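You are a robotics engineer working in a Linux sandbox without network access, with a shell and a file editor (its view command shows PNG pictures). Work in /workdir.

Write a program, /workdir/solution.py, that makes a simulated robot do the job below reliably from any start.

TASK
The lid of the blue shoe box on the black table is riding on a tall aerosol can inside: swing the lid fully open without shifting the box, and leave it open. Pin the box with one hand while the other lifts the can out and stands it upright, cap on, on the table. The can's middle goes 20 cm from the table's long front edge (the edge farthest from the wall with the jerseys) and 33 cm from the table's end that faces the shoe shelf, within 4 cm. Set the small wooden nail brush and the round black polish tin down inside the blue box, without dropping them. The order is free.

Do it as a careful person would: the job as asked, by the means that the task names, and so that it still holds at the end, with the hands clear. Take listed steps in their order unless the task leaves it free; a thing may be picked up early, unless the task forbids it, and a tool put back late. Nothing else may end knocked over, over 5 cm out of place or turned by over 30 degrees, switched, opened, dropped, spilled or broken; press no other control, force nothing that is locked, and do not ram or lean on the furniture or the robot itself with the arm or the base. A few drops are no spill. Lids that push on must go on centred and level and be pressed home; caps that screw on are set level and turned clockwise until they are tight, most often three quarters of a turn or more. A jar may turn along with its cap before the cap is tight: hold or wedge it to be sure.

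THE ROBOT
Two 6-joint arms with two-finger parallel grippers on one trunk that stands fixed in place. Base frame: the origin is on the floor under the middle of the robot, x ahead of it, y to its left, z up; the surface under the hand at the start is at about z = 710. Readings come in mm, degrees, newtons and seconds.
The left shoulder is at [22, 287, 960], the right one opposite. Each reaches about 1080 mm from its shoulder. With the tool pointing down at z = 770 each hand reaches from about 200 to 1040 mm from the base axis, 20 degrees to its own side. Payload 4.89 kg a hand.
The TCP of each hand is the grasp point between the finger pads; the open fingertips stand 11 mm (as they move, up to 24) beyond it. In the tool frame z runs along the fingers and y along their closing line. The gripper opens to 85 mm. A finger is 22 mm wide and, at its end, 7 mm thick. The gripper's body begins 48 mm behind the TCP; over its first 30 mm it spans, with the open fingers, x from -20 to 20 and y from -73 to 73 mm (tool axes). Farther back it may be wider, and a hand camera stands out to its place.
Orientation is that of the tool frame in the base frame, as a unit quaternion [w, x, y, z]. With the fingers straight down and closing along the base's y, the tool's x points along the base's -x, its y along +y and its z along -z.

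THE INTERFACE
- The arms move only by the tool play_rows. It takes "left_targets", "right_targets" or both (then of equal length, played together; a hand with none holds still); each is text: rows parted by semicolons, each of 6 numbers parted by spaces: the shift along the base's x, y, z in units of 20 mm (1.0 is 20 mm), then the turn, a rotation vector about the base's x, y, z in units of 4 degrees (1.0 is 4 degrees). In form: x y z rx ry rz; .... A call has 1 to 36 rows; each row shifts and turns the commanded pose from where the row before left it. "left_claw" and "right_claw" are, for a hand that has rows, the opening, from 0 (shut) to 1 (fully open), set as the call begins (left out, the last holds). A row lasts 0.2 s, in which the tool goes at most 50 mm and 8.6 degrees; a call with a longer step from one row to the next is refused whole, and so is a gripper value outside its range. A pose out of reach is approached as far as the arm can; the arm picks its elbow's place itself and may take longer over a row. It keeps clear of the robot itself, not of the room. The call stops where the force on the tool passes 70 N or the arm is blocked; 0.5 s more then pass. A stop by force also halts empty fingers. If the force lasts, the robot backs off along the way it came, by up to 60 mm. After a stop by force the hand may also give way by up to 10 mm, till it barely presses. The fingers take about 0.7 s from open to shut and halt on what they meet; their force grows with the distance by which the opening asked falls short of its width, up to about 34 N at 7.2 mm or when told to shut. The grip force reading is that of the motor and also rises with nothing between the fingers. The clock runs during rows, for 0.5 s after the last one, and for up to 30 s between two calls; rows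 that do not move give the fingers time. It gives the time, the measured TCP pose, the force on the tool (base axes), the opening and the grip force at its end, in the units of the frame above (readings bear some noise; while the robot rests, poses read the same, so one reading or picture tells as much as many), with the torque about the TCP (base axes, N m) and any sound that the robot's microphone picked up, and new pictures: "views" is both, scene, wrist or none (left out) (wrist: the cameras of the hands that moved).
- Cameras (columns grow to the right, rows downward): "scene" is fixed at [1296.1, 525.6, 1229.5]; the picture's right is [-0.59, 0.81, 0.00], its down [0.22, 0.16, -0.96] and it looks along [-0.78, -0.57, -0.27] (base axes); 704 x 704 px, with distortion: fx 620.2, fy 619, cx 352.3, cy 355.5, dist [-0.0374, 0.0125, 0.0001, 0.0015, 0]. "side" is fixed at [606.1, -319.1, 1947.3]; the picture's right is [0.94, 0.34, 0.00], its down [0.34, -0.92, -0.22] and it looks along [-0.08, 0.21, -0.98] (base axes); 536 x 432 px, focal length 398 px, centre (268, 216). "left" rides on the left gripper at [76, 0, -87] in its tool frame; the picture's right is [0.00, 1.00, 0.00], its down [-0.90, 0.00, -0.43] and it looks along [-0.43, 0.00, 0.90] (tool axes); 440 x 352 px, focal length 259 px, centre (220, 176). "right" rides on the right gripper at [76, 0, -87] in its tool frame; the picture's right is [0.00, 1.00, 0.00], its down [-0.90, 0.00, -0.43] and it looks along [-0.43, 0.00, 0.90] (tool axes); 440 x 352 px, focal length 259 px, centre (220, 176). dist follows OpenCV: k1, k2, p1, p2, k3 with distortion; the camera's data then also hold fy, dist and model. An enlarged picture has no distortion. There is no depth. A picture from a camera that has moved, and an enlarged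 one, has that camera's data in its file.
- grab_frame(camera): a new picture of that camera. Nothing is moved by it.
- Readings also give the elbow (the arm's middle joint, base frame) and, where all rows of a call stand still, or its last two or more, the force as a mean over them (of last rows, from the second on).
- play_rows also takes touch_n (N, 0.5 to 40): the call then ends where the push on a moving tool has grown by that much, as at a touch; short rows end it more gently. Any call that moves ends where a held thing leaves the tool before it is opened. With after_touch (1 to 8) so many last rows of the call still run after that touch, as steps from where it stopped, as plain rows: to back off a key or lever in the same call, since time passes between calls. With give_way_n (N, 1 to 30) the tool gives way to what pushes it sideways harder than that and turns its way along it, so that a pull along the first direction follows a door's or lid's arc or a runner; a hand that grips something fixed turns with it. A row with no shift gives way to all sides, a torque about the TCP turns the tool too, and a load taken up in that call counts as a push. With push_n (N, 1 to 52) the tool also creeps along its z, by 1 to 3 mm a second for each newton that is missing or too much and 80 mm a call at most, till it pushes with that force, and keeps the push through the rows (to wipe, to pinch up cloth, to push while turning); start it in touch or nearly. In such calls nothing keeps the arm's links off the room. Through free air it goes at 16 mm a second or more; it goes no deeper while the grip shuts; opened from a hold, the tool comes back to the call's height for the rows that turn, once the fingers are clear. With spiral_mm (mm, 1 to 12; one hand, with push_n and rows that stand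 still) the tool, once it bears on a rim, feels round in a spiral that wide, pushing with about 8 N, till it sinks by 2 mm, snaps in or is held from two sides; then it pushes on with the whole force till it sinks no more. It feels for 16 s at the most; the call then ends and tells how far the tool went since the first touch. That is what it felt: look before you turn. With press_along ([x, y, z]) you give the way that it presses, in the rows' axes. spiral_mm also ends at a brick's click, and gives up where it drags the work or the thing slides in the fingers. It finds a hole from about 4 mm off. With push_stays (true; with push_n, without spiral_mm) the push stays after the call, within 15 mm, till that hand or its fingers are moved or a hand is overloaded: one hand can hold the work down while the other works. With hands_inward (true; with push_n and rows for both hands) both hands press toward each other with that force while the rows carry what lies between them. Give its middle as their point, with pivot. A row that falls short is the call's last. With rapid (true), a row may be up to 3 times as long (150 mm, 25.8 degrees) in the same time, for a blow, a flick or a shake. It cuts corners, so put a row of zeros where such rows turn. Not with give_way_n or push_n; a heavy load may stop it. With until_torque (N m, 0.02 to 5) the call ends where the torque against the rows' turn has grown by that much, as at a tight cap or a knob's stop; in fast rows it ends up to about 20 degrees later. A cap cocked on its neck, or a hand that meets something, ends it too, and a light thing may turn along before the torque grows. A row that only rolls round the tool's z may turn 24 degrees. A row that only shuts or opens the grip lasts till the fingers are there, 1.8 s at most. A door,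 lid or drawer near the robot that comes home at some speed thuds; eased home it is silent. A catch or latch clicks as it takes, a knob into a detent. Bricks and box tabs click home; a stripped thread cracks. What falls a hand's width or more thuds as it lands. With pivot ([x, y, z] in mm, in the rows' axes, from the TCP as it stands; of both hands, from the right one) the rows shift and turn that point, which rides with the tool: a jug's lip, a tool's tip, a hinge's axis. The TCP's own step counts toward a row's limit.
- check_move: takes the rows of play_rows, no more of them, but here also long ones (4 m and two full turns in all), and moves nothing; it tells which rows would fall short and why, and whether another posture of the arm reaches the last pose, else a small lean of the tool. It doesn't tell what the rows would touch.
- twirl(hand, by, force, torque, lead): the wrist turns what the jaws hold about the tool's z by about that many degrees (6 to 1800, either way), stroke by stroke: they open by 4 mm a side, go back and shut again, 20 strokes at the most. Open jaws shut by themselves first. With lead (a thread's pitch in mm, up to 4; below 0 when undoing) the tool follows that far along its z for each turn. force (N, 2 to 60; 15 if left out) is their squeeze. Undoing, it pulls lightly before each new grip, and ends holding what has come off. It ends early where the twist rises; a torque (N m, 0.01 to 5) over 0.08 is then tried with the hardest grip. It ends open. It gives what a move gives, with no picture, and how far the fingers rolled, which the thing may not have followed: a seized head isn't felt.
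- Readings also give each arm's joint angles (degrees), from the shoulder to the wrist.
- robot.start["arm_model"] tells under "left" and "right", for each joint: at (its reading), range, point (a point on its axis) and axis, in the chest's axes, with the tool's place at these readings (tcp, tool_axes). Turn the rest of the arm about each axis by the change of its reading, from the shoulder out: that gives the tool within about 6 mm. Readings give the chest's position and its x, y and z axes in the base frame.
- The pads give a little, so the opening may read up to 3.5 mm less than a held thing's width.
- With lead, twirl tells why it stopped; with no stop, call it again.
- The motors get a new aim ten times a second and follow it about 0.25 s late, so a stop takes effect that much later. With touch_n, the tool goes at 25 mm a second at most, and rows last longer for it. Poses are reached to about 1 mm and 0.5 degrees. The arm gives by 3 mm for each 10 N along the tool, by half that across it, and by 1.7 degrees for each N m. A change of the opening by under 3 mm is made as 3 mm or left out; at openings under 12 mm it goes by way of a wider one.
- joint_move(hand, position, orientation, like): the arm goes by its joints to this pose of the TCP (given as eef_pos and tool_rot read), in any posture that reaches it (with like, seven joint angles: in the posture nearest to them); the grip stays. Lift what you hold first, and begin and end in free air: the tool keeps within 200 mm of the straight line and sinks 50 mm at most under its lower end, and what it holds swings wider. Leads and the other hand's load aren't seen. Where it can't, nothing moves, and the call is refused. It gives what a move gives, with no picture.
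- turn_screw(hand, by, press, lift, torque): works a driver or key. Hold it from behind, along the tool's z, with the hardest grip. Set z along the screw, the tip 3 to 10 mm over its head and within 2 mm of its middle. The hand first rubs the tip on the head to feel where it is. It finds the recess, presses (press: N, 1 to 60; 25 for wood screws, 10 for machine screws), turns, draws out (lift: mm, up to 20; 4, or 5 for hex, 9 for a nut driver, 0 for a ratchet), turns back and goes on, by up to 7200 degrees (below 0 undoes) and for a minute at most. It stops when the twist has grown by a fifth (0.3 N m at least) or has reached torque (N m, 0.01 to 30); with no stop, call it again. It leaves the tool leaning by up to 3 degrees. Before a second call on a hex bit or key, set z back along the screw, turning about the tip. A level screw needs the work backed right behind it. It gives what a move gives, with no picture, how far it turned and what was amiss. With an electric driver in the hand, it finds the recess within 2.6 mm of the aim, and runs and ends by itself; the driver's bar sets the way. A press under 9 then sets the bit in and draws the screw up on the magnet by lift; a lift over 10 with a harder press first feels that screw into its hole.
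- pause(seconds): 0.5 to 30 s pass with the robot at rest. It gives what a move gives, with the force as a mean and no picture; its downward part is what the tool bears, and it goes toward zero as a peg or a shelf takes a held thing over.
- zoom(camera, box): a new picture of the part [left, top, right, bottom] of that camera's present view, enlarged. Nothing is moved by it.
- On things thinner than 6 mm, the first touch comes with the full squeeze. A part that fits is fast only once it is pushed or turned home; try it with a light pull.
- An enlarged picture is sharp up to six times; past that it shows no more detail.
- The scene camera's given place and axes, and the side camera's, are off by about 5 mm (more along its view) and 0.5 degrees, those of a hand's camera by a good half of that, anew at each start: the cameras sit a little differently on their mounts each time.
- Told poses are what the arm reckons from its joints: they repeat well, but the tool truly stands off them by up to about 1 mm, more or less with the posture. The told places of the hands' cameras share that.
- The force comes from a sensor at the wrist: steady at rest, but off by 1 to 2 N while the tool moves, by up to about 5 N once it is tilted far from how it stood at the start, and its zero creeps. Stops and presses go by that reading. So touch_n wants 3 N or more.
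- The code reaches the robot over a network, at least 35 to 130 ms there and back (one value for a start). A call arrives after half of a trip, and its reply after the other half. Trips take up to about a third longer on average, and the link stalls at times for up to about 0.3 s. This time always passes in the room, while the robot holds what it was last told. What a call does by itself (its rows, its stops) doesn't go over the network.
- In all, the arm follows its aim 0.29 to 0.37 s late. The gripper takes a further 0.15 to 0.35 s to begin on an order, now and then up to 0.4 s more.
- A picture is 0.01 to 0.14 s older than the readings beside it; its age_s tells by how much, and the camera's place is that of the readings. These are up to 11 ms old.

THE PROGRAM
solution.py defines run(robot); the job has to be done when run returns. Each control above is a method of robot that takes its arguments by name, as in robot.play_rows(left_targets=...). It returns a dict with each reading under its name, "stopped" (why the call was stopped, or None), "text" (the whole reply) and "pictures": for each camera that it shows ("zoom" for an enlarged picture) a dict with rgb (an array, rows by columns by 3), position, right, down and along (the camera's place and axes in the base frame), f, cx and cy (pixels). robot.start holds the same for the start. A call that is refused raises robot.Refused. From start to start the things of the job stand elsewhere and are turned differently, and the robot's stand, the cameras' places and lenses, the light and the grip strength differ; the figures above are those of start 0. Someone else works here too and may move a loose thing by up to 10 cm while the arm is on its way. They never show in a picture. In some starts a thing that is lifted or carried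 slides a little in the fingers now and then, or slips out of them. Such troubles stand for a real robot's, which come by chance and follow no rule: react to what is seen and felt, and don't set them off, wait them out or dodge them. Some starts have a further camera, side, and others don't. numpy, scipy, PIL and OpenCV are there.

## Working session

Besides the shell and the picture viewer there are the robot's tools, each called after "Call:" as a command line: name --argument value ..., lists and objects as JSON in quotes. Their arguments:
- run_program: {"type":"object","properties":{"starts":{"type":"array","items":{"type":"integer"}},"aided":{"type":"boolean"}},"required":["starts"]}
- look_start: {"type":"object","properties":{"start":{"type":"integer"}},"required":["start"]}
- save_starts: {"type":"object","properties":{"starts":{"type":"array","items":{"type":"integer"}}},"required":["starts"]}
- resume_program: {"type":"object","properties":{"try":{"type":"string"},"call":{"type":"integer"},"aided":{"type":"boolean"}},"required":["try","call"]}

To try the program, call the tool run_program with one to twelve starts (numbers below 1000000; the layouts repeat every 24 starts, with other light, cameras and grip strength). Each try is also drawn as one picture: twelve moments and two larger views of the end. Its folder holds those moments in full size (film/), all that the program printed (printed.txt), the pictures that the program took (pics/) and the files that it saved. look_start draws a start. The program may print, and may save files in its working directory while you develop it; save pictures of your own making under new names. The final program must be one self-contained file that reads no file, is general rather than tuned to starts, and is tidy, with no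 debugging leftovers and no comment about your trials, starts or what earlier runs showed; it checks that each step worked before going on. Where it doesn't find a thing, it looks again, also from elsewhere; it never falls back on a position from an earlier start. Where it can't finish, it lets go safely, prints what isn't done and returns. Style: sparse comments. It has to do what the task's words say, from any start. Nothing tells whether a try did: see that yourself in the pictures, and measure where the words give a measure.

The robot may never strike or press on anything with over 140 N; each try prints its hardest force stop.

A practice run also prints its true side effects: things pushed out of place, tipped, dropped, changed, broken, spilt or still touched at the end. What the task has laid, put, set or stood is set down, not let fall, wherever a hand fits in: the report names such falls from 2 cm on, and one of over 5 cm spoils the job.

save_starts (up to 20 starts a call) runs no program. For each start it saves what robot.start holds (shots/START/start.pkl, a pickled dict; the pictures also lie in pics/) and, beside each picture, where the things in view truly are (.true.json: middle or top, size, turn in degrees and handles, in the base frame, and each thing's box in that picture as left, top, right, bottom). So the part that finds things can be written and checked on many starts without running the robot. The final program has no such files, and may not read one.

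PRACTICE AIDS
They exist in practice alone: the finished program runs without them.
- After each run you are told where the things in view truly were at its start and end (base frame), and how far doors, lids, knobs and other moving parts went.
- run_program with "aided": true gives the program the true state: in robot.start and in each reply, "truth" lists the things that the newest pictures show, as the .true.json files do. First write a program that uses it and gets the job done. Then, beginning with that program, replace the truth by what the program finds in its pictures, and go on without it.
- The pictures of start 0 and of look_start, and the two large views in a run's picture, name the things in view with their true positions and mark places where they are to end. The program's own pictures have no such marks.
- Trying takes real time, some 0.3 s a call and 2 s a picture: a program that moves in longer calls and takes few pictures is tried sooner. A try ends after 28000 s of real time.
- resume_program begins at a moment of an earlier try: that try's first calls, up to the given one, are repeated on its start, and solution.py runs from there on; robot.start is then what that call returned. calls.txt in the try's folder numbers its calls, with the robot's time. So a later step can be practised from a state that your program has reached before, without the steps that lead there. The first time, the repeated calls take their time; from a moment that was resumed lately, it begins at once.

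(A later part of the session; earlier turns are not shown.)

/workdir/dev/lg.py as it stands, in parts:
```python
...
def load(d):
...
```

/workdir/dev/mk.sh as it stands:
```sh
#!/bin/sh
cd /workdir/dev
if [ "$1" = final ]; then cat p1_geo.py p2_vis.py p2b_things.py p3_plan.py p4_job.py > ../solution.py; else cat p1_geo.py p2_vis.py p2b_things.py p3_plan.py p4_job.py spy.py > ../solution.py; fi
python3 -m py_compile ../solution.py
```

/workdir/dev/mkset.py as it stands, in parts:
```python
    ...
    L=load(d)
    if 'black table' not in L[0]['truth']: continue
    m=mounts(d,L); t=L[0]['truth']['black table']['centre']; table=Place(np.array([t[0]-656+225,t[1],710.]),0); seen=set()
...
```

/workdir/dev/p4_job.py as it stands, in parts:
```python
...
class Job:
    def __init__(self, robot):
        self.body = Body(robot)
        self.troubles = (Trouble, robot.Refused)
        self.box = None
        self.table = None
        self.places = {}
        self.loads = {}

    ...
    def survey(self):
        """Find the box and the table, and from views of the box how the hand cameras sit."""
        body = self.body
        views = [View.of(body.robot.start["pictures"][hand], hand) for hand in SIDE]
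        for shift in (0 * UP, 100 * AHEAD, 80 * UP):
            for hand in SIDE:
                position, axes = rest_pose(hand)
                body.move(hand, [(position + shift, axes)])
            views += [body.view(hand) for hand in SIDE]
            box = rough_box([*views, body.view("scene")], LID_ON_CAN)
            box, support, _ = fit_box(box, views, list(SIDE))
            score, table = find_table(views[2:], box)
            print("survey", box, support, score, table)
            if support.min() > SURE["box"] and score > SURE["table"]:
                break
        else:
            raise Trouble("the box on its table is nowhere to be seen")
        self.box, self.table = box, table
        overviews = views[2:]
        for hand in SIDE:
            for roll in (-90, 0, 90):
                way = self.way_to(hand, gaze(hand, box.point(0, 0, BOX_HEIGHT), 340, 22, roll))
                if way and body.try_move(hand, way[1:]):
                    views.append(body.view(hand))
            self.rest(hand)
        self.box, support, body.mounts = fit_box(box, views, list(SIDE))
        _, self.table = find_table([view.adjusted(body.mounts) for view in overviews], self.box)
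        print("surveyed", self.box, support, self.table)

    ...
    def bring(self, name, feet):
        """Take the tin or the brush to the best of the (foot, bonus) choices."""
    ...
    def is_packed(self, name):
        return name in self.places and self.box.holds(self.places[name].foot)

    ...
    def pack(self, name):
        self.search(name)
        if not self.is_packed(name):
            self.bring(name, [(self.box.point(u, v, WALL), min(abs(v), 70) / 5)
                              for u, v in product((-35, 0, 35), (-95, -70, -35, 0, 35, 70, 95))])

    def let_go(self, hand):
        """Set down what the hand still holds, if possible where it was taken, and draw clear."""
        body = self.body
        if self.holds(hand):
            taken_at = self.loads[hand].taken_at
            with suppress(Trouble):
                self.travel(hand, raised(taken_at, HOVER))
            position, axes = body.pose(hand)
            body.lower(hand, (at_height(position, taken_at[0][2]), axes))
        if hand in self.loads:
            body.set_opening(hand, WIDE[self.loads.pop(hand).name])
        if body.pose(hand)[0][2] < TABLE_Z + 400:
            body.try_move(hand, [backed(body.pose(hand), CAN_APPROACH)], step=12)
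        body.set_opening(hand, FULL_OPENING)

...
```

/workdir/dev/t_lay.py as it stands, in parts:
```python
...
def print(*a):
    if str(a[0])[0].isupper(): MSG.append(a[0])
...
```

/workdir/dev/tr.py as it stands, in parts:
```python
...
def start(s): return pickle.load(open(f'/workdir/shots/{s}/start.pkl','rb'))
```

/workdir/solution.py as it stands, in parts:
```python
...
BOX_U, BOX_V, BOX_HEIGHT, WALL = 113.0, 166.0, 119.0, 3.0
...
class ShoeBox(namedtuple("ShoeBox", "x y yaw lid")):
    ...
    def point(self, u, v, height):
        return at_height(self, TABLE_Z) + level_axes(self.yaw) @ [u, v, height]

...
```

```bash
cd /workdir/dev; cp p4_job.py p4_job_debug.bak; python3 - <<'E'
import re,glob,json
j=open('p4_job.py').read()
j=re.sub(r'^ *print\("[a-z].*\n','',j,flags=re.M)
def rep(t,a,b):
    assert t.count(a)==1,(a,t.count(a)); return t.replace(a,b)
j=rep(j,'self.box, support, body.mounts = fit_box','self.box, _, body.mounts = fit_box')
j=rep(j,'(Trouble, robot.Refused)','(Trouble, ValueError, robot.Refused)')
j=rep(j,'''        if not self.is_packed(name):
            self.bring(name, [(self.box.point(u, v, WALL), min(abs(v), 70) / 5)
                              for u, v in product((-35, 0, 35), (-95, -70, -35, 0, 35, 70, 95))])
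''','''        self.bring(name, [(self.box.point(u, v, WALL), min(abs(v), 70) / 5)
                          for u, v in product((-35, 0, 35), (-95, -70, -35, 0, 35, 70, 95))])
''')
j=rep(j,'''    def let_go(self, hand):''','''    # Seeing it through

    def let_go(self, hand):''')
open('p4_job.py','w').write(j)
zs=set()
for f in glob.glob('/workdir/shots/*/pics/000_scene.true.json'):
    for t in json.load(open(f))['things']:
        if t['name']=='black table': zs.add((t['centre'][2],t['yaw']))
print(zs, len(glob.glob('/workdir/shots/*/start.pkl')), len(glob.glob('/workdir/shots/*/pics/000_scene.png')))
E
./mk.sh final
cd ..; awk 'length>105{print FILENAME":"FNR": "length}' solution.py; python3 -m pyflakes solution.py 2>&1 | head -3; python3 - <<'E'
import re,collections
t=open('/workdir/solution.py').read(); c=collections.Counter(re.findall(r'\w+',t))
print([n for n in set(re.findall(r'def (\w+)',t))|set(re.findall(r'\b[A-Z][A-Z_]{2,}\b',t)) if c[n]<2])
E
sed -n '/^# -* the job/,$p' solution.py
```

```text
{(355.0, -90.0)} 124 124
solution.py:507: 106
solution.py:610: 110
solution.py:909: 109
solution.py:1101: 110
python3.13: No module named pyflakes
['BORDER_CONSTANT', 'ZYX', 'BORDER_REPLICATE', 'TCP', 'INTER_LINEAR']
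# ---------------------------------------------------------------- the job

SMALL_THINGS = ("tin", "brush")
SURE = {"can": 0.45, "tin": 0.3, "brush": 0.35, "table": 0.3, "box": 0.4}
ATTEMPTS = 4
LID_NOT_OPEN = "the lid is not fully open"
Load = namedtuple("Load", "name spheres taken_at")


class Job:
    def __init__(self, robot):
        self.body = Body(robot)
        self.troubles = (Trouble, ValueError, robot.Refused)
        self.box = None
        self.table = None
        self.places = {}
        self.loads = {}

    # Getting about

    def solids(self, *left_out):
        parts = {name: [solid_of(name, place)] for name, place in self.places.items()}
        parts.update(room=room_solids(self.table), walls=self.box.walls(), lid=[self.box.lid_solid()])
        return [solid for name, part in parts.items() if name not in left_out for solid in part]

    def way_to(self, hand, goal):
        solids = self.solids() + arm_solids(OTHER[hand], self.body.pose(OTHER[hand]))
        spheres = hand_spheres(self.body.opening(hand))
        if hand in self.loads:
            spheres = np.vstack([spheres, self.loads[hand].spheres])
        return route(hand, self.body.pose(hand), goal, solids, spheres)

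    def travel(self, hand, goal):
        if len(trace([self.body.pose(hand), goal], 3, 1)) == 2:
            return
        way = self.way_to(hand, goal)
        if way is None:
            raise Trouble(f"no clear way for the {hand} hand")
        self.body.move(hand, way[1:])

    def rest(self, *hands):
        for hand in hands or SIDE:
            self.travel(hand, rest_pose(hand))

    # Looking

    def survey(self):
        """Find the box and the table, and from views of the box how the hand cameras sit."""
        body = self.body
        views = [View.of(body.robot.start["pictures"][hand], hand) for hand in SIDE]
        for shift in (0 * UP, 100 * AHEAD, 80 * UP):
            for hand in SIDE:
                position, axes = rest_pose(hand)
                body.move(hand, [(position + shift, axes)])
            views += [body.view(hand) for hand in SIDE]
            box = rough_box([*views, body.view("scene")], LID_ON_CAN)
            box, support, _ = fit_box(box, views, list(SIDE))
            score, table = find_table(views[2:], box)
            if support.min() > SURE["box"] and score > SURE["table"]:
                break
        else:
            raise Trouble("the box on its table is nowhere to be seen")
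        self.box, self.table = box, table
        overviews = views[2:]
        for hand in SIDE:
            for roll in (-90, 0, 90):
                way = self.way_to(hand, gaze(hand, box.point(0, 0, BOX_HEIGHT), 340, 22, roll))
                if way and body.try_move(hand, way[1:]):
                    views.append(body.view(hand))
            self.rest(hand)
        self.box, _, body.mounts = fit_box(box, views, list(SIDE))
        _, self.table = find_table([view.adjusted(body.mounts) for view in overviews], self.box)

    def look_at_box(self):
        """Find the box and its lid anew; False if the box is not where it was."""
        views = [self.body.view(hand) for hand in SIDE]
        box, support = refit_box(self.box, views)
        as_known = box_support(self.box, views, [warmth(view.rgb) for view in views])
        if (as_known > np.maximum(0.75 * support, SURE["box"])).all():
            return True
        if support.min() < SURE["box"]:
            self.rest()
            views = [self.body.view(hand) for hand in SIDE]
            box, support = refit_box(rough_box([*views, self.body.view("scene")], self.box.lid), views)
        if support.min() < SURE["box"]:
            raise Trouble("the box is not clearly seen")
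        stayed = all(np.linalg.norm(box.point(0, v, 0) - self.box.point(0, v, 0)) < 8
                     for v in (BOX_V, -BOX_V))
        self.box = (self.box if stayed else box)._replace(lid=min(box.lid, LID_OPEN))
        return stayed

    def look(self, name, hand, middle, reach=130, strictness=1.0):
        """Look for a thing around a point and note its place; False if it isn't seen."""
        find = find_can if name == "can" else partial(find_lying, name)
        score, place = find(self.body.view(hand), self.box, middle, reach)
        free = all(distance_to(solid, place.foot) > 10 for solid in room_solids(self.table))
        if score < strictness * SURE[name] or not free:
            return False
        near = self.places.get(name, place).yaw
        self.places[name] = place._replace(yaw=near + (place.yaw - near + 90) % 180 - 90)
        return True

    def look_from_rest(self, name, hand):
        """Look over the whole table, and more closely at what only might be the thing."""
        self.rest()
        reach = np.array([SHAPES["table"].length / 2 + 40, SHAPES["table"].width / 2])
        look = partial(self.look, name, hand, table_point(self.table, *reach), reach)
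        return look() or look(0.1) and self.look_closely(name, hand, self.places.pop(name).foot)

    def look_closely(self, name, hand, spot):
        self.rest(OTHER[hand])
        way = self.way_to(hand, gaze(hand, spot, 280 + SHAPES[name].height / 2, 12))
        return way and self.body.try_move(hand, way[1:]) and self.look(name, hand, spot, 220)

    def search(self, name):
        """Look over the whole table, into the box, and from closer by spot after spot."""
        spots = [table_point(self.table, x, y) for y in range(1150, 0, -200) for x in (130, 370)]
        wide = [partial(self.look_from_rest, name, hand) for hand in ("right", "left")]
        inside = [partial(self.look_closely, name, hand, self.box.point(30, 0, WALL)) for hand in SIDE]
        close = [partial(self.look_closely, name, "left" if spot[1] > 0 else "right", spot) for spot in spots]
        if not any(look() for look in (inside + wide if name == "can" else wide + inside) + close):
            self.places.pop(name, None)
            raise Trouble(f"the {name} is nowhere to be seen")
        self.rest()

    # Handling things

    def grasp(self, name, hand):
        body, pose = self.body, self.body.pose(hand)
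        body.set_opening(hand, 0)
        if abs(body.opening(hand) - SHAPES[name].width) > 6:
            body.set_opening(hand, WIDE[name])
            raise Trouble(f"the fingers missed the {name}")
        self.loads[hand] = Load(name, held_spheres(name, self.places.pop(name), pose), pose)

    def holds(self, hand):
        return hand in self.loads and self.body.opening(hand) > 10

    def check_hold(self, hand):
        if not self.holds(hand):
            raise Trouble(f"the {self.loads[hand].name} has slipped out of the fingers")

    def set_down(self, hand, pose):
        """Lower the load until it is borne, and let go."""
        self.check_hold(hand)
        early = self.body.lower(hand, pose)
        self.check_hold(hand)
        if early > 25:
            raise Trouble(f"the {self.loads[hand].name} met something on its way down")
        self.body.set_opening(hand, WIDE[self.loads.pop(hand).name])

    def bear_down(self, hand, pose, force):
        """Set the shut fingers on something and leave them pressing on it."""
        body = self.body
        self.travel(hand, backed(pose, 120))
        body.set_opening(hand, 0)
        body.move(hand, [backed(pose, 20)])
        early = body.lower(hand, pose)
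        if abs(early) > 6:
            raise Trouble(f"the {hand} fingers did not land where they should")
        body.play(hand, [STILL] * 8, push_n=force, press_along=[0, 0, -1], push_stays=True)

    def close_in(self, name, grip, wary):
        """Bring the open fingers around the tin or the brush; False if it isn't where it was."""
        body, hand = self.body, grip.hand

        def aim(distance):
            return backed(top_grip(name, self.places[name], grip), distance)

        def still_there(tolerance, strictness=1.0):
            before = self.places[name]
            if not self.look(name, hand, before.foot, strictness=strictness):
                return False
            now = self.places[name]
            return (np.linalg.norm(now.foot - before.foot) < tolerance and abs(now.yaw - before.yaw) < 12
                    and rate_pick(name, now, grip, self.solids(name)) > -np.inf)

        self.rest(OTHER[hand])
        self.travel(hand, aim(HOVER))
        expected = self.places[name]
        if not still_there(15):
            if self.places[name] is expected:
                self.search(name)
            return False
        hover = aim(HOVER)
        body.set_opening(hand, WIDE[name])
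        body.move(hand, [hover, aim(POISED)])
        if still_there(7):
            pose, sink = aim(0), partial(body.try_move, hand, step=5, touch_n=6)
            if (sink([aim(POISED - 10), aim(AROUND)]) and (not wary or still_there(10, 0.3))
                    and sink([pose])):
                return True
        body.move(hand, [backed(body.pose(hand), POISED), hover])
        return False

    def slide_out(self, name):
        """Draw a thing out of a tight place with the fingertips on its top."""
        body = self.body
        self.look_closely(name, "right", self.places[name].foot)
        plan = plan_slide(name, self.places[name], self.solids(name))
        if plan is None:
            raise Trouble(f"there is no room to take the {name}")
        hand, start, end = plan
        self.rest(OTHER[hand])
        self.bear_down(hand, start, 5)
        rows = body.rows(hand, [(at_height(end[0], body.pose(hand)[0][2]), end[1])], 5, 1)
        body.play(hand, rows + [STILL], push_n=5, press_along=[0, 0, -1], touch_n=15)
        end = body.pose(hand)
        body.move(hand, [raised(end, 10), backed(end, HOVER)], step=20)
        body.set_opening(hand, FULL_OPENING)
        if not self.look(name, hand, at_height(end[0], TABLE_Z)):
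            self.search(name)

    def pick(self, name, feet):
        for attempt in range(2 * ATTEMPTS):
            grip = plan_pick(name, self.places[name], feet, self.solids(name))
            if grip is None:
                self.slide_out(name)
            elif self.close_in(name, grip, wary=attempt < 3):
                pose = self.body.pose(grip.hand)
                self.grasp(name, grip.hand)
                self.body.move(grip.hand, [raised(pose, 8), backed(pose, HOVER)], step=20)
                self.check_hold(grip.hand)
                return grip
        raise Trouble(f"the fingers did not get around the {name}")

    def bring(self, name, feet):
        """Take the tin or the brush to the best of the (foot, bonus) choices."""
        grip = self.pick(name, feet)
        hand = grip.hand
        place = plan_set_down(name, grip, feet, self.solids())
        if place is None:
            raise Trouble(f"no room to set the {name} down")
        pose = top_grip(name, place, grip)
        self.travel(hand, raised(pose, HOVER))
        self.set_down(hand, pose)
        self.body.move(hand, [raised(pose, HOVER)], step=20)
        self.body.set_opening(hand, FULL_OPENING)
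        if not self.look(name, hand, place.foot):
            self.search(name)

    def plan_swing(self):
        """Where the arm can't follow the lid all the way, the lid sinks the rest by itself."""
        for final in (LID_OPEN - 4, LID_OPEN - 15, LID_TIPS_BY):
            for hand, path in lid_swings(self.box, final, self.solids("lid")):
                way = self.way_to(hand, path[0])
                if way and self.body.can_follow(hand, way[1:] + path[1:]):
                    return hand, way, path
        raise Trouble("there is no way to reach the lid")

    def plan_can(self, pin):
        return plan_can(self.places["can"], self.goal(), self.solids("can") + arm_solids("right", pin))

    def goal(self):
        return table_point(self.table, GOAL_FROM_FRONT, GOAL_FROM_END)

    def can_stands(self):
        can = self.places.get("can")
        return can is not None and np.linalg.norm(can.foot - self.goal()) < GOAL_TOLERANCE - 6

    def is_packed(self, name):
        return name in self.places and self.box.holds(self.places[name].foot)

    # The steps

    def clear_away(self, name):
        """Move a thing aside if the open lid would come down over it or close to it."""
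        def gap(solid, foot):
            return distance_to(solid, at_height(foot, solid.centre[2]))

        cover, now = self.box._replace(lid=180).lid_solid(), self.places[name].foot
        if gap(cover, now) > 100:
            return
        feet = [table_point(self.table, x, y) for x in range(100, 401, 50) for y in range(600, 1220, 50)]
        room = [min(gap(solid, foot) for solid in [cover, *self.solids(name, "lid")]) for foot in feet]
        self.bring(name, [(foot, min(free, 180) / 5 - np.linalg.norm(foot - now) / 20)
                          for foot, free in zip(feet, room) if free > 110])

    def open_lid(self):
        for step, name in product((self.search, self.clear_away), SMALL_THINGS):
            step(name)
        self.rest()
        hand, way, path = self.plan_swing()
        self.body.move(hand, way[1:])
        if not self.look_at_box():
            raise Trouble("the box has been moved")
        self.travel(hand, path[0])
        self.body.move(hand, path[1:], step=12, turn=4)
        self.box = self.box._replace(lid=LID_OPEN)
        self.rest()
        self.look_at_box()

    def move_can(self):
        body = self.body
        self.search("can")
        if self.can_stands():
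            return
        pins = pin_poses(self.box, self.places["can"].foot, self.solids("walls"))
        pin = next(filter(self.plan_can, pins), None)
        if pin is None:
            raise Trouble("no way to take the can")
        self.bear_down("right", pin, 7)
        for _ in range(ATTEMPTS):
            before, plan = self.places["can"].foot, self.plan_can(pin)
            if plan is None:
                raise Trouble("no way to take the can")
            start, end, lift = plan
            self.travel("left", backed(start, CAN_APPROACH))
            if not self.look("can", "left", before, strictness=0.75):
                raise Trouble("the can is not where it was")
            shift = self.places["can"].foot - before
            if np.linalg.norm(shift) < 8:
                break
        else:
            raise Trouble("the can does not keep still")
        start = start[0] + shift, start[1]
        body.move("left", [backed(start, CAN_APPROACH - 10), start], step=12)
        self.grasp("can", "left")
        body.move("left", [raised(start, 10), raised(start, lift)], step=20)
        self.check_hold("left")
        body.move("left", [raised(end, lift)], step=20)
        self.set_down("left", end)
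        body.move("left", [backed(body.pose("left"), CAN_APPROACH)], step=12)
        if not self.look("can", "left", self.goal(), strictness=0.75):
            raise Trouble("the can does not stand where it was set")
        body.move("right", [raised(pin, 120)])
        body.set_opening("right", FULL_OPENING)

    def pack(self, name):
        self.search(name)
        self.bring(name, [(self.box.point(u, v, WALL), min(abs(v), 70) / 5)
                          for u, v in product((-35, 0, 35), (-95, -70, -35, 0, 35, 70, 95))])

    # Seeing it through

    def let_go(self, hand):
        """Set down what the hand still holds, if possible where it was taken, and draw clear."""
        body = self.body
        if self.holds(hand):
            taken_at = self.loads[hand].taken_at
            with suppress(Trouble):
                self.travel(hand, raised(taken_at, HOVER))
            position, axes = body.pose(hand)
            body.lower(hand, (at_height(position, taken_at[0][2]), axes))
        if hand in self.loads:
            body.set_opening(hand, WIDE[self.loads.pop(hand).name])
        if body.pose(hand)[0][2] < TABLE_Z + 400:
            body.try_move(hand, [backed(body.pose(hand), CAN_APPROACH)], step=12)
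        body.set_opening(hand, FULL_OPENING)

    def undone(self):
        """What the latest sightings leave to be done, as words and the step that does it."""
        steps = {}
        if self.box is None or self.box.lid < LID_OPEN - 8:
            steps[LID_NOT_OPEN] = self.open_lid
        if not self.can_stands():
            steps["the can does not stand in its place"] = self.move_can
        for name in SMALL_THINGS:
            if not self.is_packed(name):
                steps[f"the {name} is not in the box"] = partial(self.pack, name)
        return steps

    def see_to(self, words):
        for _ in range(ATTEMPTS):
            if words not in self.undone():
                return
            try:
                self.undone()[words]()
            except self.troubles as trouble:
                print(f"Drawing back, as {trouble}.")
                for hand in SIDE:
                    self.let_go(hand)
                self.rest()
                self.look_at_box()

    def work(self):
        for words in self.undone():
            if words == LID_NOT_OPEN or self.box.lid > LID_TIPS_BY:
                self.see_to(words)
        self.rest()

    def inspect(self):
        self.look_at_box()
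        if self.can_stands() and not self.look("can", "left", self.goal(), strictness=0.75):
            del self.places["can"]

    def run(self):
        try:
            self.survey()
            self.work()
            self.inspect()
            self.work()
        except self.troubles as trouble:
            print(f"Giving up, as {trouble}.")
        for words in self.undone():
            print(f"Not done: {words}.")


def run(robot):
    Job(robot).run()
```

```bash
cd /workdir && wc solution.py && cat dev/mk.sh && awk 'length>105{print FILENAME": "FNR": "length}' solution.py
```

```text
 1381  7486 61173 solution.py
#!/bin/sh
cd /workdir/dev
if [ "$1" = final ]; then cat p1_geo.py p2_vis.py p2b_things.py p3_plan.py p4_job.py > ../solution.py; else cat p1_geo.py p2_vis.py p2b_things.py p3_plan.py p4_job.py spy.py > ../solution.py; fi
python3 -m py_compile ../solution.py
solution.py: 507: 106
solution.py: 610: 110
solution.py: 909: 109
solution.py: 1101: 110
```

```bash
cd /workdir && sed -n 1,480p solution.py
```

```text
"""Open the shoe box, stand its can on the table, and set the brush and the tin down in it.

Lengths are in mm and angles in degrees. A pose is a pair (position, rotation matrix).
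"""
from collections import namedtuple
from contextlib import suppress
from functools import cache, partial
from itertools import product

import cv2
import numpy as np
from scipy import ndimage
from scipy.optimize import least_squares
from scipy.spatial.transform import Rotation

AHEAD, LEFT, UP = np.eye(3)
SIDE = {"left": 1, "right": -1}
OTHER = {"left": "right", "right": "left"}
FULL_OPENING = 85.0

TABLE_Z = 710.0
GOAL_FROM_FRONT, GOAL_FROM_END, GOAL_TOLERANCE = 200.0, 330.0, 40.0

BOX_U, BOX_V, BOX_HEIGHT, WALL = 113.0, 166.0, 119.0, 3.0
LID_LENGTH, LID_V, LID_BELOW, LID_ABOVE = 230.0, 171.0, 41.0, 2.0
LID_ON_CAN, LID_OPEN = 33.0, 165.0
CAP_HEIGHT = 52.0

Shape = namedtuple("Shape", "length width height rounding")
SHAPES = {
    "can": Shape(57.0, 57.0, 216.0, 28.5),
    "tin": Shape(74.0, 74.0, 23.0, 37.0),
    "brush": Shape(95.0, 36.0, 34.0, 12.0),
    "table": Shape(450.0, 1316.0, 0.0, 20.0),
}
Place = namedtuple("Place", "foot yaw")
Solid = namedtuple("Solid", "centre axes half rounding", defaults=[0.0])


class Trouble(Exception):
    """A step that could not be done."""


# ---------------------------------------------------------------- geometry

def unit(v):
    return v / np.linalg.norm(v, axis=-1, keepdims=True)


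def mix(a, b, angle):
    return np.cos(np.radians(angle)) * a + np.sin(np.radians(angle)) * b


def heading(yaw):
    return mix(AHEAD, LEFT, yaw)


def level_axes(yaw):
    return np.column_stack([heading(yaw), heading(yaw + 90), UP])


def tool_axes(along, closing):
    along = unit(along)
    closing = unit(closing - (closing @ along) * along)
    return np.column_stack([np.cross(closing, along), closing, along])


def downward(yaw, tilt=0.0):
    """Fingers down, tilted toward the heading `yaw`, which is also where the camera faces."""
    return tool_axes(mix(-UP, heading(yaw), tilt), heading(yaw + 90))


def at_height(point, z):
    return np.array([point[0], point[1], z], float)


def raised(pose, by):
    return pose[0] + by * UP, pose[1]


def backed(pose, by):
    return pose[0] - by * pose[1][:, 2], pose[1]


def turn_between(a, b):
    return Rotation.from_matrix(b @ a.T).as_rotvec(degrees=True)


def trace(poses, step=30.0, turn=7.0):
    """The poses, with more between them so that no step exceeds the given shift and turn."""
    path = [poses[0]]
    for (p0, r0), (p1, r1) in zip(poses, poses[1:]):
        spin = turn_between(r0, r1)
        count = int(np.ceil(max(np.linalg.norm(p1 - p0) / step, np.linalg.norm(spin) / turn, 1)))
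        parts = np.arange(1, count + 1)[:, None] / count
        turns = Rotation.from_rotvec(parts * spin, degrees=True).as_matrix()
        path += zip(p0 + parts * (p1 - p0), turns @ r0)
    return path


def block(low, high, origin=np.zeros(3), axes=np.eye(3)):
    low, high = np.array(low, float), np.array(high, float)
    return Solid(origin + axes @ (low + high) / 2, axes, np.abs(high - low) / 2)


def solid_of(name, place):
    length, width, height, rounding = SHAPES[name]
    half = np.array([length / 2 - rounding, width / 2 - rounding, height / 2])
    return Solid(place.foot + height / 2 * UP, level_axes(place.yaw), half, rounding)


def distance_to(solid, points):
    beyond = np.maximum(np.abs((points - solid.centre) @ solid.axes) - solid.half, 0)
    across = np.maximum(np.hypot(beyond[..., 0], beyond[..., 1]) - solid.rounding, 0)
    return np.hypot(across, beyond[..., 2])


class ShoeBox(namedtuple("ShoeBox", "x y yaw lid")):
    """Its axes run from the hinge to the opening side (u), along the hinge (v) and up."""

    def point(self, u, v, height):
        return at_height(self, TABLE_Z) + level_axes(self.yaw) @ [u, v, height]

    def lid_frame(self):
        u, v = heading(self.yaw), heading(self.yaw + 90)
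        axes = np.column_stack([mix(u, UP, self.lid), v, mix(UP, -u, self.lid)])
        return self.point(-BOX_U, 0, BOX_HEIGHT + 1), axes

    def lid_solid(self):
        return block([0, -LID_V, -LID_BELOW], [LID_LENGTH, LID_V, LID_ABOVE], *self.lid_frame())

    def walls(self):
        frame = self.point(0, 0, 0), level_axes(self.yaw)
        return [block([s * u, s * v, 0], [s * BOX_U, s * BOX_V, BOX_HEIGHT], *frame)
                for s in (1, -1) for u, v in ((BOX_U - WALL, -BOX_V), (-BOX_U, BOX_V - WALL))]

    def holds(self, point):
        u, v, _ = (point - self.point(0, 0, 0)) @ level_axes(self.yaw)
        return abs(u) < BOX_U and abs(v) < BOX_V


def table_point(table, from_front, from_shelf_end):
    depth, length, *_ = SHAPES["table"]
    offset = [from_front - depth / 2, length / 2 - from_shelf_end, 0]
    return table.foot + level_axes(table.yaw) @ offset


def room_solids(table):
    """The robot's stand, and the zones behind the table where cartons are kept."""
    frame = table_point(table, 0, 0), level_axes(table.yaw)
    return [
        block([-100, -580, 0], [200, 580, 800]),
        block([-100, -45, 800], [60, 45, 1800]),
        block([542, -550, 0], [1300, -240, 135], *frame),
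        block([542, -1090, 0], [1300, -760, 162], *frame),
    ]


# ---------------------------------------------------------------- the arms

UPPER_ARM, FOREARM, WRIST_OFFSET, WRIST_LINK, TOOL_LENGTH = 425.0, 392.0, 134.0, 100.0, 242.0
JOINT_LOW = np.array([-100.0, -60.0, 18.0, 20.0, 20.0, -170.0])
JOINT_HIGH = np.array([100.0, 100.0, 150.0, 255.0, 138.0, 170.0])


def arm_base(hand):
    return np.array([60.0, 420.0 * SIDE[hand], 960.0])


def posture(hand, path):
    """Elbow-up joint angles at each pose (NaN out of reach), and points along the links."""
    s, base = SIDE[hand], arm_base(hand)
    tips, axes = (np.array(part) for part in zip(*path))
    x, y, z = axes.transpose(2, 0, 1)
    wrist = tips - TOOL_LENGTH * z - base
    with np.errstate(invalid="ignore"):
        pan = np.arctan2(wrist[:, 1], wrist[:, 0])
        pan += s * np.arcsin(WRIST_OFFSET / np.hypot(wrist[:, 0], wrist[:, 1]))
        out = heading(np.degrees(pan)[:, None])
        inward = s * np.cross(out, UP)
        dip = np.arctan2(-z[:, 2], (z * out).sum(1))
        link = mix(UP, out, np.degrees(dip)[:, None])
        end = wrist - WRIST_LINK * link - WRIST_OFFSET * inward
        elbow = np.arccos(((end ** 2).sum(1) - UPPER_ARM ** 2 - FOREARM ** 2)
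                          / (2 * UPPER_ARM * FOREARM))
        bend = np.arccos((z * inward).sum(1))
    lift = np.arctan2((end * out).sum(1), end[:, 2])
    lift -= np.arctan2(FOREARM * np.sin(elbow), UPPER_ARM + FOREARM * np.cos(elbow))
    roll = s * np.arctan2(-(y * link).sum(1), -(x * link).sum(1))
    joints = np.degrees([-s * pan, lift, elbow, lift + elbow + np.pi / 2 - dip, bend, roll]).T

    knee = UPPER_ARM * mix(UP, out, np.degrees(lift)[:, None])
    links = [k * knee + 138 * inward for k in np.linspace(0.4, 1, 5)]
    links += [knee + k * (end - knee) for k in np.linspace(0, 1, 9)]
    links += [end + k * inward for k in (-15, 60)]
    links += [wrist - k * link for k in (120, 60)] + [wrist - k * z for k in (20, -25)]
    radii = np.array([72.0] * 6 + [50.0] * 14)
    return joints, base + np.stack(links, 1), radii


def axes_at(hand, joints):
    s = SIDE[hand]
    pan, lift, elbow, nod, bend, roll = joints
    arm = Rotation.from_euler("ZYX", [-s * pan, lift + elbow - nod, s * (bend - 90)], degrees=True)
    return arm.as_matrix() @ downward(s * roll)


def joint_room(joints):
    """At each pose, the least angle left to a joint's limit; negative out of reach."""
    return np.nan_to_num(np.minimum(joints - JOINT_LOW, JOINT_HIGH - joints).min(1), nan=-90.0)


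def fingertip(opening):
    """How far the fingertips stand beyond the TCP."""
    return np.sqrt(57.2 ** 2 - (opening / 2 - 5) ** 2) - 32.3


def hand_spheres(opening):
    """Rows of x, y, z and radius in the tool frame that cover the gripper and its camera."""
    tip, pad = fingertip(opening), opening / 2
    spheres = [(79, 0, -106, 26), (52, 0, -125, 16), (58, 0, -155, 16)]
    spheres += [(0, 0, z, 42) for z in (-125, -155, -185)]
    spheres += [(-44, y, z, 17) for y in (-12, 12) for z in (-105, -128)]
    spheres += [(0, y, z, 21) for y in (-53, -27, 0, 27, 53) for z in (-68, -90)]
    for x, y in product((1, -1), repeat=2):
        spheres += [(7.5 * x, y * (pad + 3.5), tip - 3.5, 4), (6 * x, y * (pad + 6), tip - 17, 6),
                    (6 * x, y * (pad + 7), tip - 31, 7), (12 * x, y * pad, tip - 51, 8),
                    (6 * x, y * (pad + 16), tip - 52, 15)]
    return np.array(spheres, float)


def placed(spheres, path):
    tips, axes = (np.array(part) for part in zip(*path))
    return tips[:, None] + spheres[:, :3] @ axes.transpose(0, 2, 1)


def swept(hand, path, spheres):
    joints, links, radii = posture(hand, path)
    return joints, np.hstack([links, placed(spheres, path)]), np.r_[radii, spheres[:, 3]]


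def gaps_to(solids, centres, radii):
    """At each pose, the least gap to the solids and, but for the fingers, to the table."""
    bulky = radii > 20
    gaps = [(distance_to(solid, centres) - radii).min(1) for solid in solids]
    gaps.append((centres[:, bulky, 2] - radii[bulky]).min(1) - TABLE_Z)
    return np.nan_to_num(np.min(gaps, 0), nan=-50.0)


def clearance(hand, path, solids, spheres):
    """The least gap along a path; -inf if the arm can't follow it."""
    joints, centres, radii = swept(hand, path, spheres)
    if joint_room(joints).min() < 0 or np.abs(np.diff(joints, axis=0)).max(initial=0) > 60:
        return -np.inf
    return gaps_to(solids, centres, radii).min()


# ---------------------------------------------------------------- pictures

class View(namedtuple("View", "camera rgb position axes focal centre dist")):
    """A picture with its camera's place; the columns of `axes` are right, down and along."""

    @classmethod
    def of(cls, picture, camera):
        axes = np.column_stack([picture[name] for name in ("right", "down", "along")])
        focal = np.array([picture["f"], picture.get("fy", picture["f"])])
        centre = np.array([picture["cx"], picture["cy"]]) - 0.5
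        return cls(camera, picture["rgb"], np.array(picture["position"]), axes, focal, centre,
                   picture.get("dist"))

    def adjusted(self, mounts):
        """With the camera shifted and turned on its mount, in its own axes."""
        if self.camera not in mounts:
            return self
        shift, turn = np.split(mounts[self.camera], 2)
        return self._replace(position=self.position + self.axes @ shift,
                             axes=self.axes @ Rotation.from_rotvec(turn, degrees=True).as_matrix())

    def project(self, points):
        local = (points - self.position) @ self.axes
        x, y = np.moveaxis(local[..., :2] / np.maximum(local[..., 2:], 1e-3), -1, 0)
        if self.dist is not None:
            k1, k2, p1, p2, k3 = self.dist
            r = np.minimum(x * x + y * y, 2)
            gain = 1 + r * (k1 + r * (k2 + r * k3))
            x, y = (x * gain + 2 * p1 * x * y + p2 * (r + 2 * x * x),
                    y * gain + 2 * p2 * x * y + p1 * (r + 2 * y * y))
        return np.stack([x, y], -1) * self.focal + self.centre

    def rays(self, pixels):
        flat = (pixels - self.centre) / self.focal
        if self.dist is not None:
            flat = cv2.undistortPoints(flat[:, None], np.eye(3), np.asarray(self.dist, float))[:, 0]
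        return np.column_stack([flat, np.ones(len(flat))]) @ self.axes.T

    def shows(self, pixels):
        """Whether the pixels lie in the picture and off the hand's own open fingers."""
        inside = ((pixels > 2) & (pixels < np.array(self.rgb.shape[1::-1]) - 3)).all(-1)
        if self.camera not in SIDE:
            return inside
        x, y = np.moveaxis((pixels - self.centre) / self.focal, -1, 0)
        return inside & ((y < 0.12) | (np.abs(x) < 0.3)) & (y < 0.6)


def sample(image, pixels):
    x, y = np.moveaxis(np.clip(pixels, -1e4, 1e4).astype(np.float32), -1, 0)
    return cv2.remap(image, x, y, cv2.INTER_LINEAR, borderMode=cv2.BORDER_REPLICATE)


def channels(rgb, blur=0.7):
    return np.moveaxis(cv2.GaussianBlur(rgb.astype(np.float32), (0, 0), blur), -1, 0)


def warmth(rgb):
    red, green, blue = channels(rgb)
    return (red + green) / 2 - blue


def blueness(rgb):
    red, green, blue = np.log(channels(rgb, 1.5) + 8)
    return blue - (red + green) / 2


def yellowness(rgb):
    red, green, blue = channels(rgb)
    return (3 * green - red - 2 * blue) / (red + green + 40)


def find_edges(image, pixels, normals, reach):
    """The steepest rise of the image along each normal: its place and its height."""
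    steps = np.arange(-reach - 1.5, reach + 1.75, 0.5)
    profile = sample(image, pixels[:, None] + steps[:, None] * normals[:, None])
    profile = ndimage.gaussian_filter1d(profile, 1.0, axis=1, mode="nearest")
    rise = profile[:, 4:] - profile[:, :-4]
    peak = rise[:, 1:-1].argmax(1) + 1
    before, top, after = (rise[np.arange(len(rise)), peak + k] for k in (-1, 0, 1))
    fine = np.clip((after - before) / np.maximum(2 * top - before - after, 1e-6) / 4, -0.25, 0.25)
    return pixels + (steps[peak + 2] + fine)[:, None] * normals, top


def plane_grid(low, high, z, pitch):
    x, y = np.meshgrid(*(np.arange(a, b, pitch) for a, b in zip(low, high)), indexing="ij")
    return np.stack([x, y, np.full(x.shape, z)], -1)


# ---------------------------------------------------------------- finding the box

# The body and the lid are trays between two corners; a face is (tray, axis, low or high side).
TRAYS = np.array([[[-BOX_U, -BOX_V, 0], [BOX_U, BOX_V, BOX_HEIGHT]],
                  [[0, -LID_V, -LID_BELOW], [LID_LENGTH, LID_V, LID_ABOVE]]])
OPEN_FACES = [(0, 2, 1), (1, 2, 0), (1, 0, 0)]
FACES = [face for face in product((0, 1), (0, 1, 2), (0, 1)) if face not in OPEN_FACES]


def tray_frames(box):
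    return [(box.point(0, 0, 0), level_axes(box.yaw)), box.lid_frame()]


def cast(box, origin, rays):
    """What each ray meets (-1 the blue outside, 1 the plain inside, 0 nothing), and how far."""
    met, depth = np.zeros(len(rays)), np.full(len(rays), np.inf)
    local = [((origin - base) @ axes, (rays @ axes).T) for base, axes in tray_frames(box)]
    for part, axis, side in FACES:
        (start, along), tray = local[part], TRAYS[part]
        reach = (tray[side][axis] - start[axis]) / (along[axis] + 1e-12)
        hit = (reach > 0) & (reach < depth)
        for other in (axis - 1, axis - 2):
            value = start[other] + reach * along[other]
            hit &= (value > tray[0][other]) & (value < tray[1][other])
        depth[hit] = reach[hit]
        met[hit] = -1 if (start[axis] > tray[side][axis]) == side else 1
    return met, depth


def face_borders():
    """Rows of tray, point, direction and inward normal along the border of every face."""
    rows = []
    for (part, axis, side), swap, end in product(FACES, (1, 2), (0, 1)):
        tray, running, fixed = TRAYS[part], (axis + swap) % 3, (axis - swap) % 3
        for value in np.arange(tray[0][running] + 6, tray[1][running] - 5, 8):
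            point = np.zeros(3)
            point[[axis, running, fixed]] = tray[side][axis], value, tray[end][fixed]
            rows.append(np.r_[part, point, np.eye(3)[running], np.eye(3)[axis] * (1 - 2 * side)])
    rows = np.array(rows)
    return rows[np.unique(rows[:, :7], axis=0, return_index=True)[1]]


BORDERS = face_borders()


def on_trays(box, parts, points):
    body, lid = (base + points @ axes.T for base, axes in tray_frames(box))
    return np.where(parts[:, None] > 0, lid, body)


def box_edges(box, view):
    """The borders at which the view should change colour, with normals toward the warmer side."""
    parts, (points, directions, inward) = BORDERS[:, 0], np.hsplit(BORDERS[:, 1:], 3)
    world = on_trays(box, parts, points)
    pixels = view.project(world)
    tangents = view.project(on_trays(box, parts, points + directions)) - pixels
    normals = unit(tangents[:, ::-1] * [1, -1] + 1e-9)
    ahead, behind = (cast(box, view.position, view.rays(pixels + k * normals))[0] for k in (3, -3))
    keep = (ahead != behind) & view.shows(pixels)
    keep &= cast(box, view.position, world - view.position)[1] > 0.999
    points = points + WALL * inward * (np.maximum(ahead, behind) > 0)[:, None]
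    return parts[keep], points[keep], (normals * np.sign(ahead - behind)[:, None])[keep]


def match_box(box, view, image, reach):
    """The box's borders with the edges found near them; the last item tells which are clear."""
    parts, points, normals = box_edges(box, view)
    if not len(parts):
        return parts, points, normals, normals, np.zeros(0, bool)
    found, height = find_edges(image, view.project(on_trays(box, parts, points)), normals, reach)
    return parts, points, normals, found, height > 7


def box_misfit(box, view, parts, points, normals, found):
    return ((view.project(on_trays(box, parts, points)) - found) * normals).sum(1)


def box_support(box, views, images):
    """The share of the body's borders, and of the lid's, that the views show in their place."""
    seen, expected = np.zeros(2), np.full(2, 10.0)
    for view, image in zip(views, images):
        *match, clear = match_box(box, view, image, 5)
        good = clear & (np.abs(box_misfit(box, view, *match)) < 2.5)
        seen += np.bincount(match[0][good].astype(int), minlength=2)
        expected += np.bincount(match[0].astype(int), minlength=2)
    return seen / expected


def fit_box(box, views, loose=(), reaches=(14, 8, 4, 3)):
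    """Fit the box to the views' edges, together with the mounts of the loose cameras."""
    images = [warmth(view.rgb) for view in views]
    spread = np.ravel([np.repeat([3.0, 0.3] if name in SIDE else [6.0, 0.5], 3) for name in loose])

    def unpack(values):
        mounts = dict(zip(loose, values[4:].reshape(-1, 6)))
        return ShoeBox(*values[:4]), [view.adjusted(mounts) for view in views], mounts

    def residuals(values, matches, scale):
        trial, moved, _ = unpack(values)
        off = np.concatenate([box_misfit(trial, view, *match) for view, match in zip(moved, matches)])
        return np.r_[np.sign(off) * scale * np.sqrt(np.log1p((off / scale) ** 2)), values[4:] / spread]

    values = np.r_[box, np.zeros(len(spread))]
    for reach in reaches:
        box, moved, _ = unpack(values)
        matches = [match_box(box, view, image, reach) for view, image in zip(moved, images)]
        matches = [[item[clear] for item in match] for *match, clear in matches]
        values = least_squares(residuals, values, args=(matches, reach / 5), max_nfev=12,
                               x_scale=np.r_[3, 3, 1, 1, spread]).x
    box, moved, mounts = unpack(values)
    return box, box_support(box, moved, images), mounts


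def colour_probes(views, middle):
    """For each view, rays around the box and how blue and how plain they are."""
    probes = []
    for view in views:
        target = at_height(middle, TABLE_Z + BOX_HEIGHT)
        scale = view.focal / np.linalg.norm(target - view.position)
        pixels = view.project(target) + plane_grid((-392, -392), (393, 393), 0, 14)[..., :2] * scale
        shown = view.shows(pixels)
        if shown.any():
            blue = sample(blueness(view.rgb), pixels)[shown] > 0.2
            plain = sample(warmth(view.rgb), pixels)[shown] > 25
            probes.append((view.position, view.rays(pixels[shown]), blue - 0.4, (plain - 0.6) / 2))
    return probes


def agreement(box, probes):
    total = 0
    for origin, rays, blue, plain in probes:
        met, _ = cast(box, origin, rays)
        total += blue[met < 0].sum() + plain[met > 0].sum()
    return total
```

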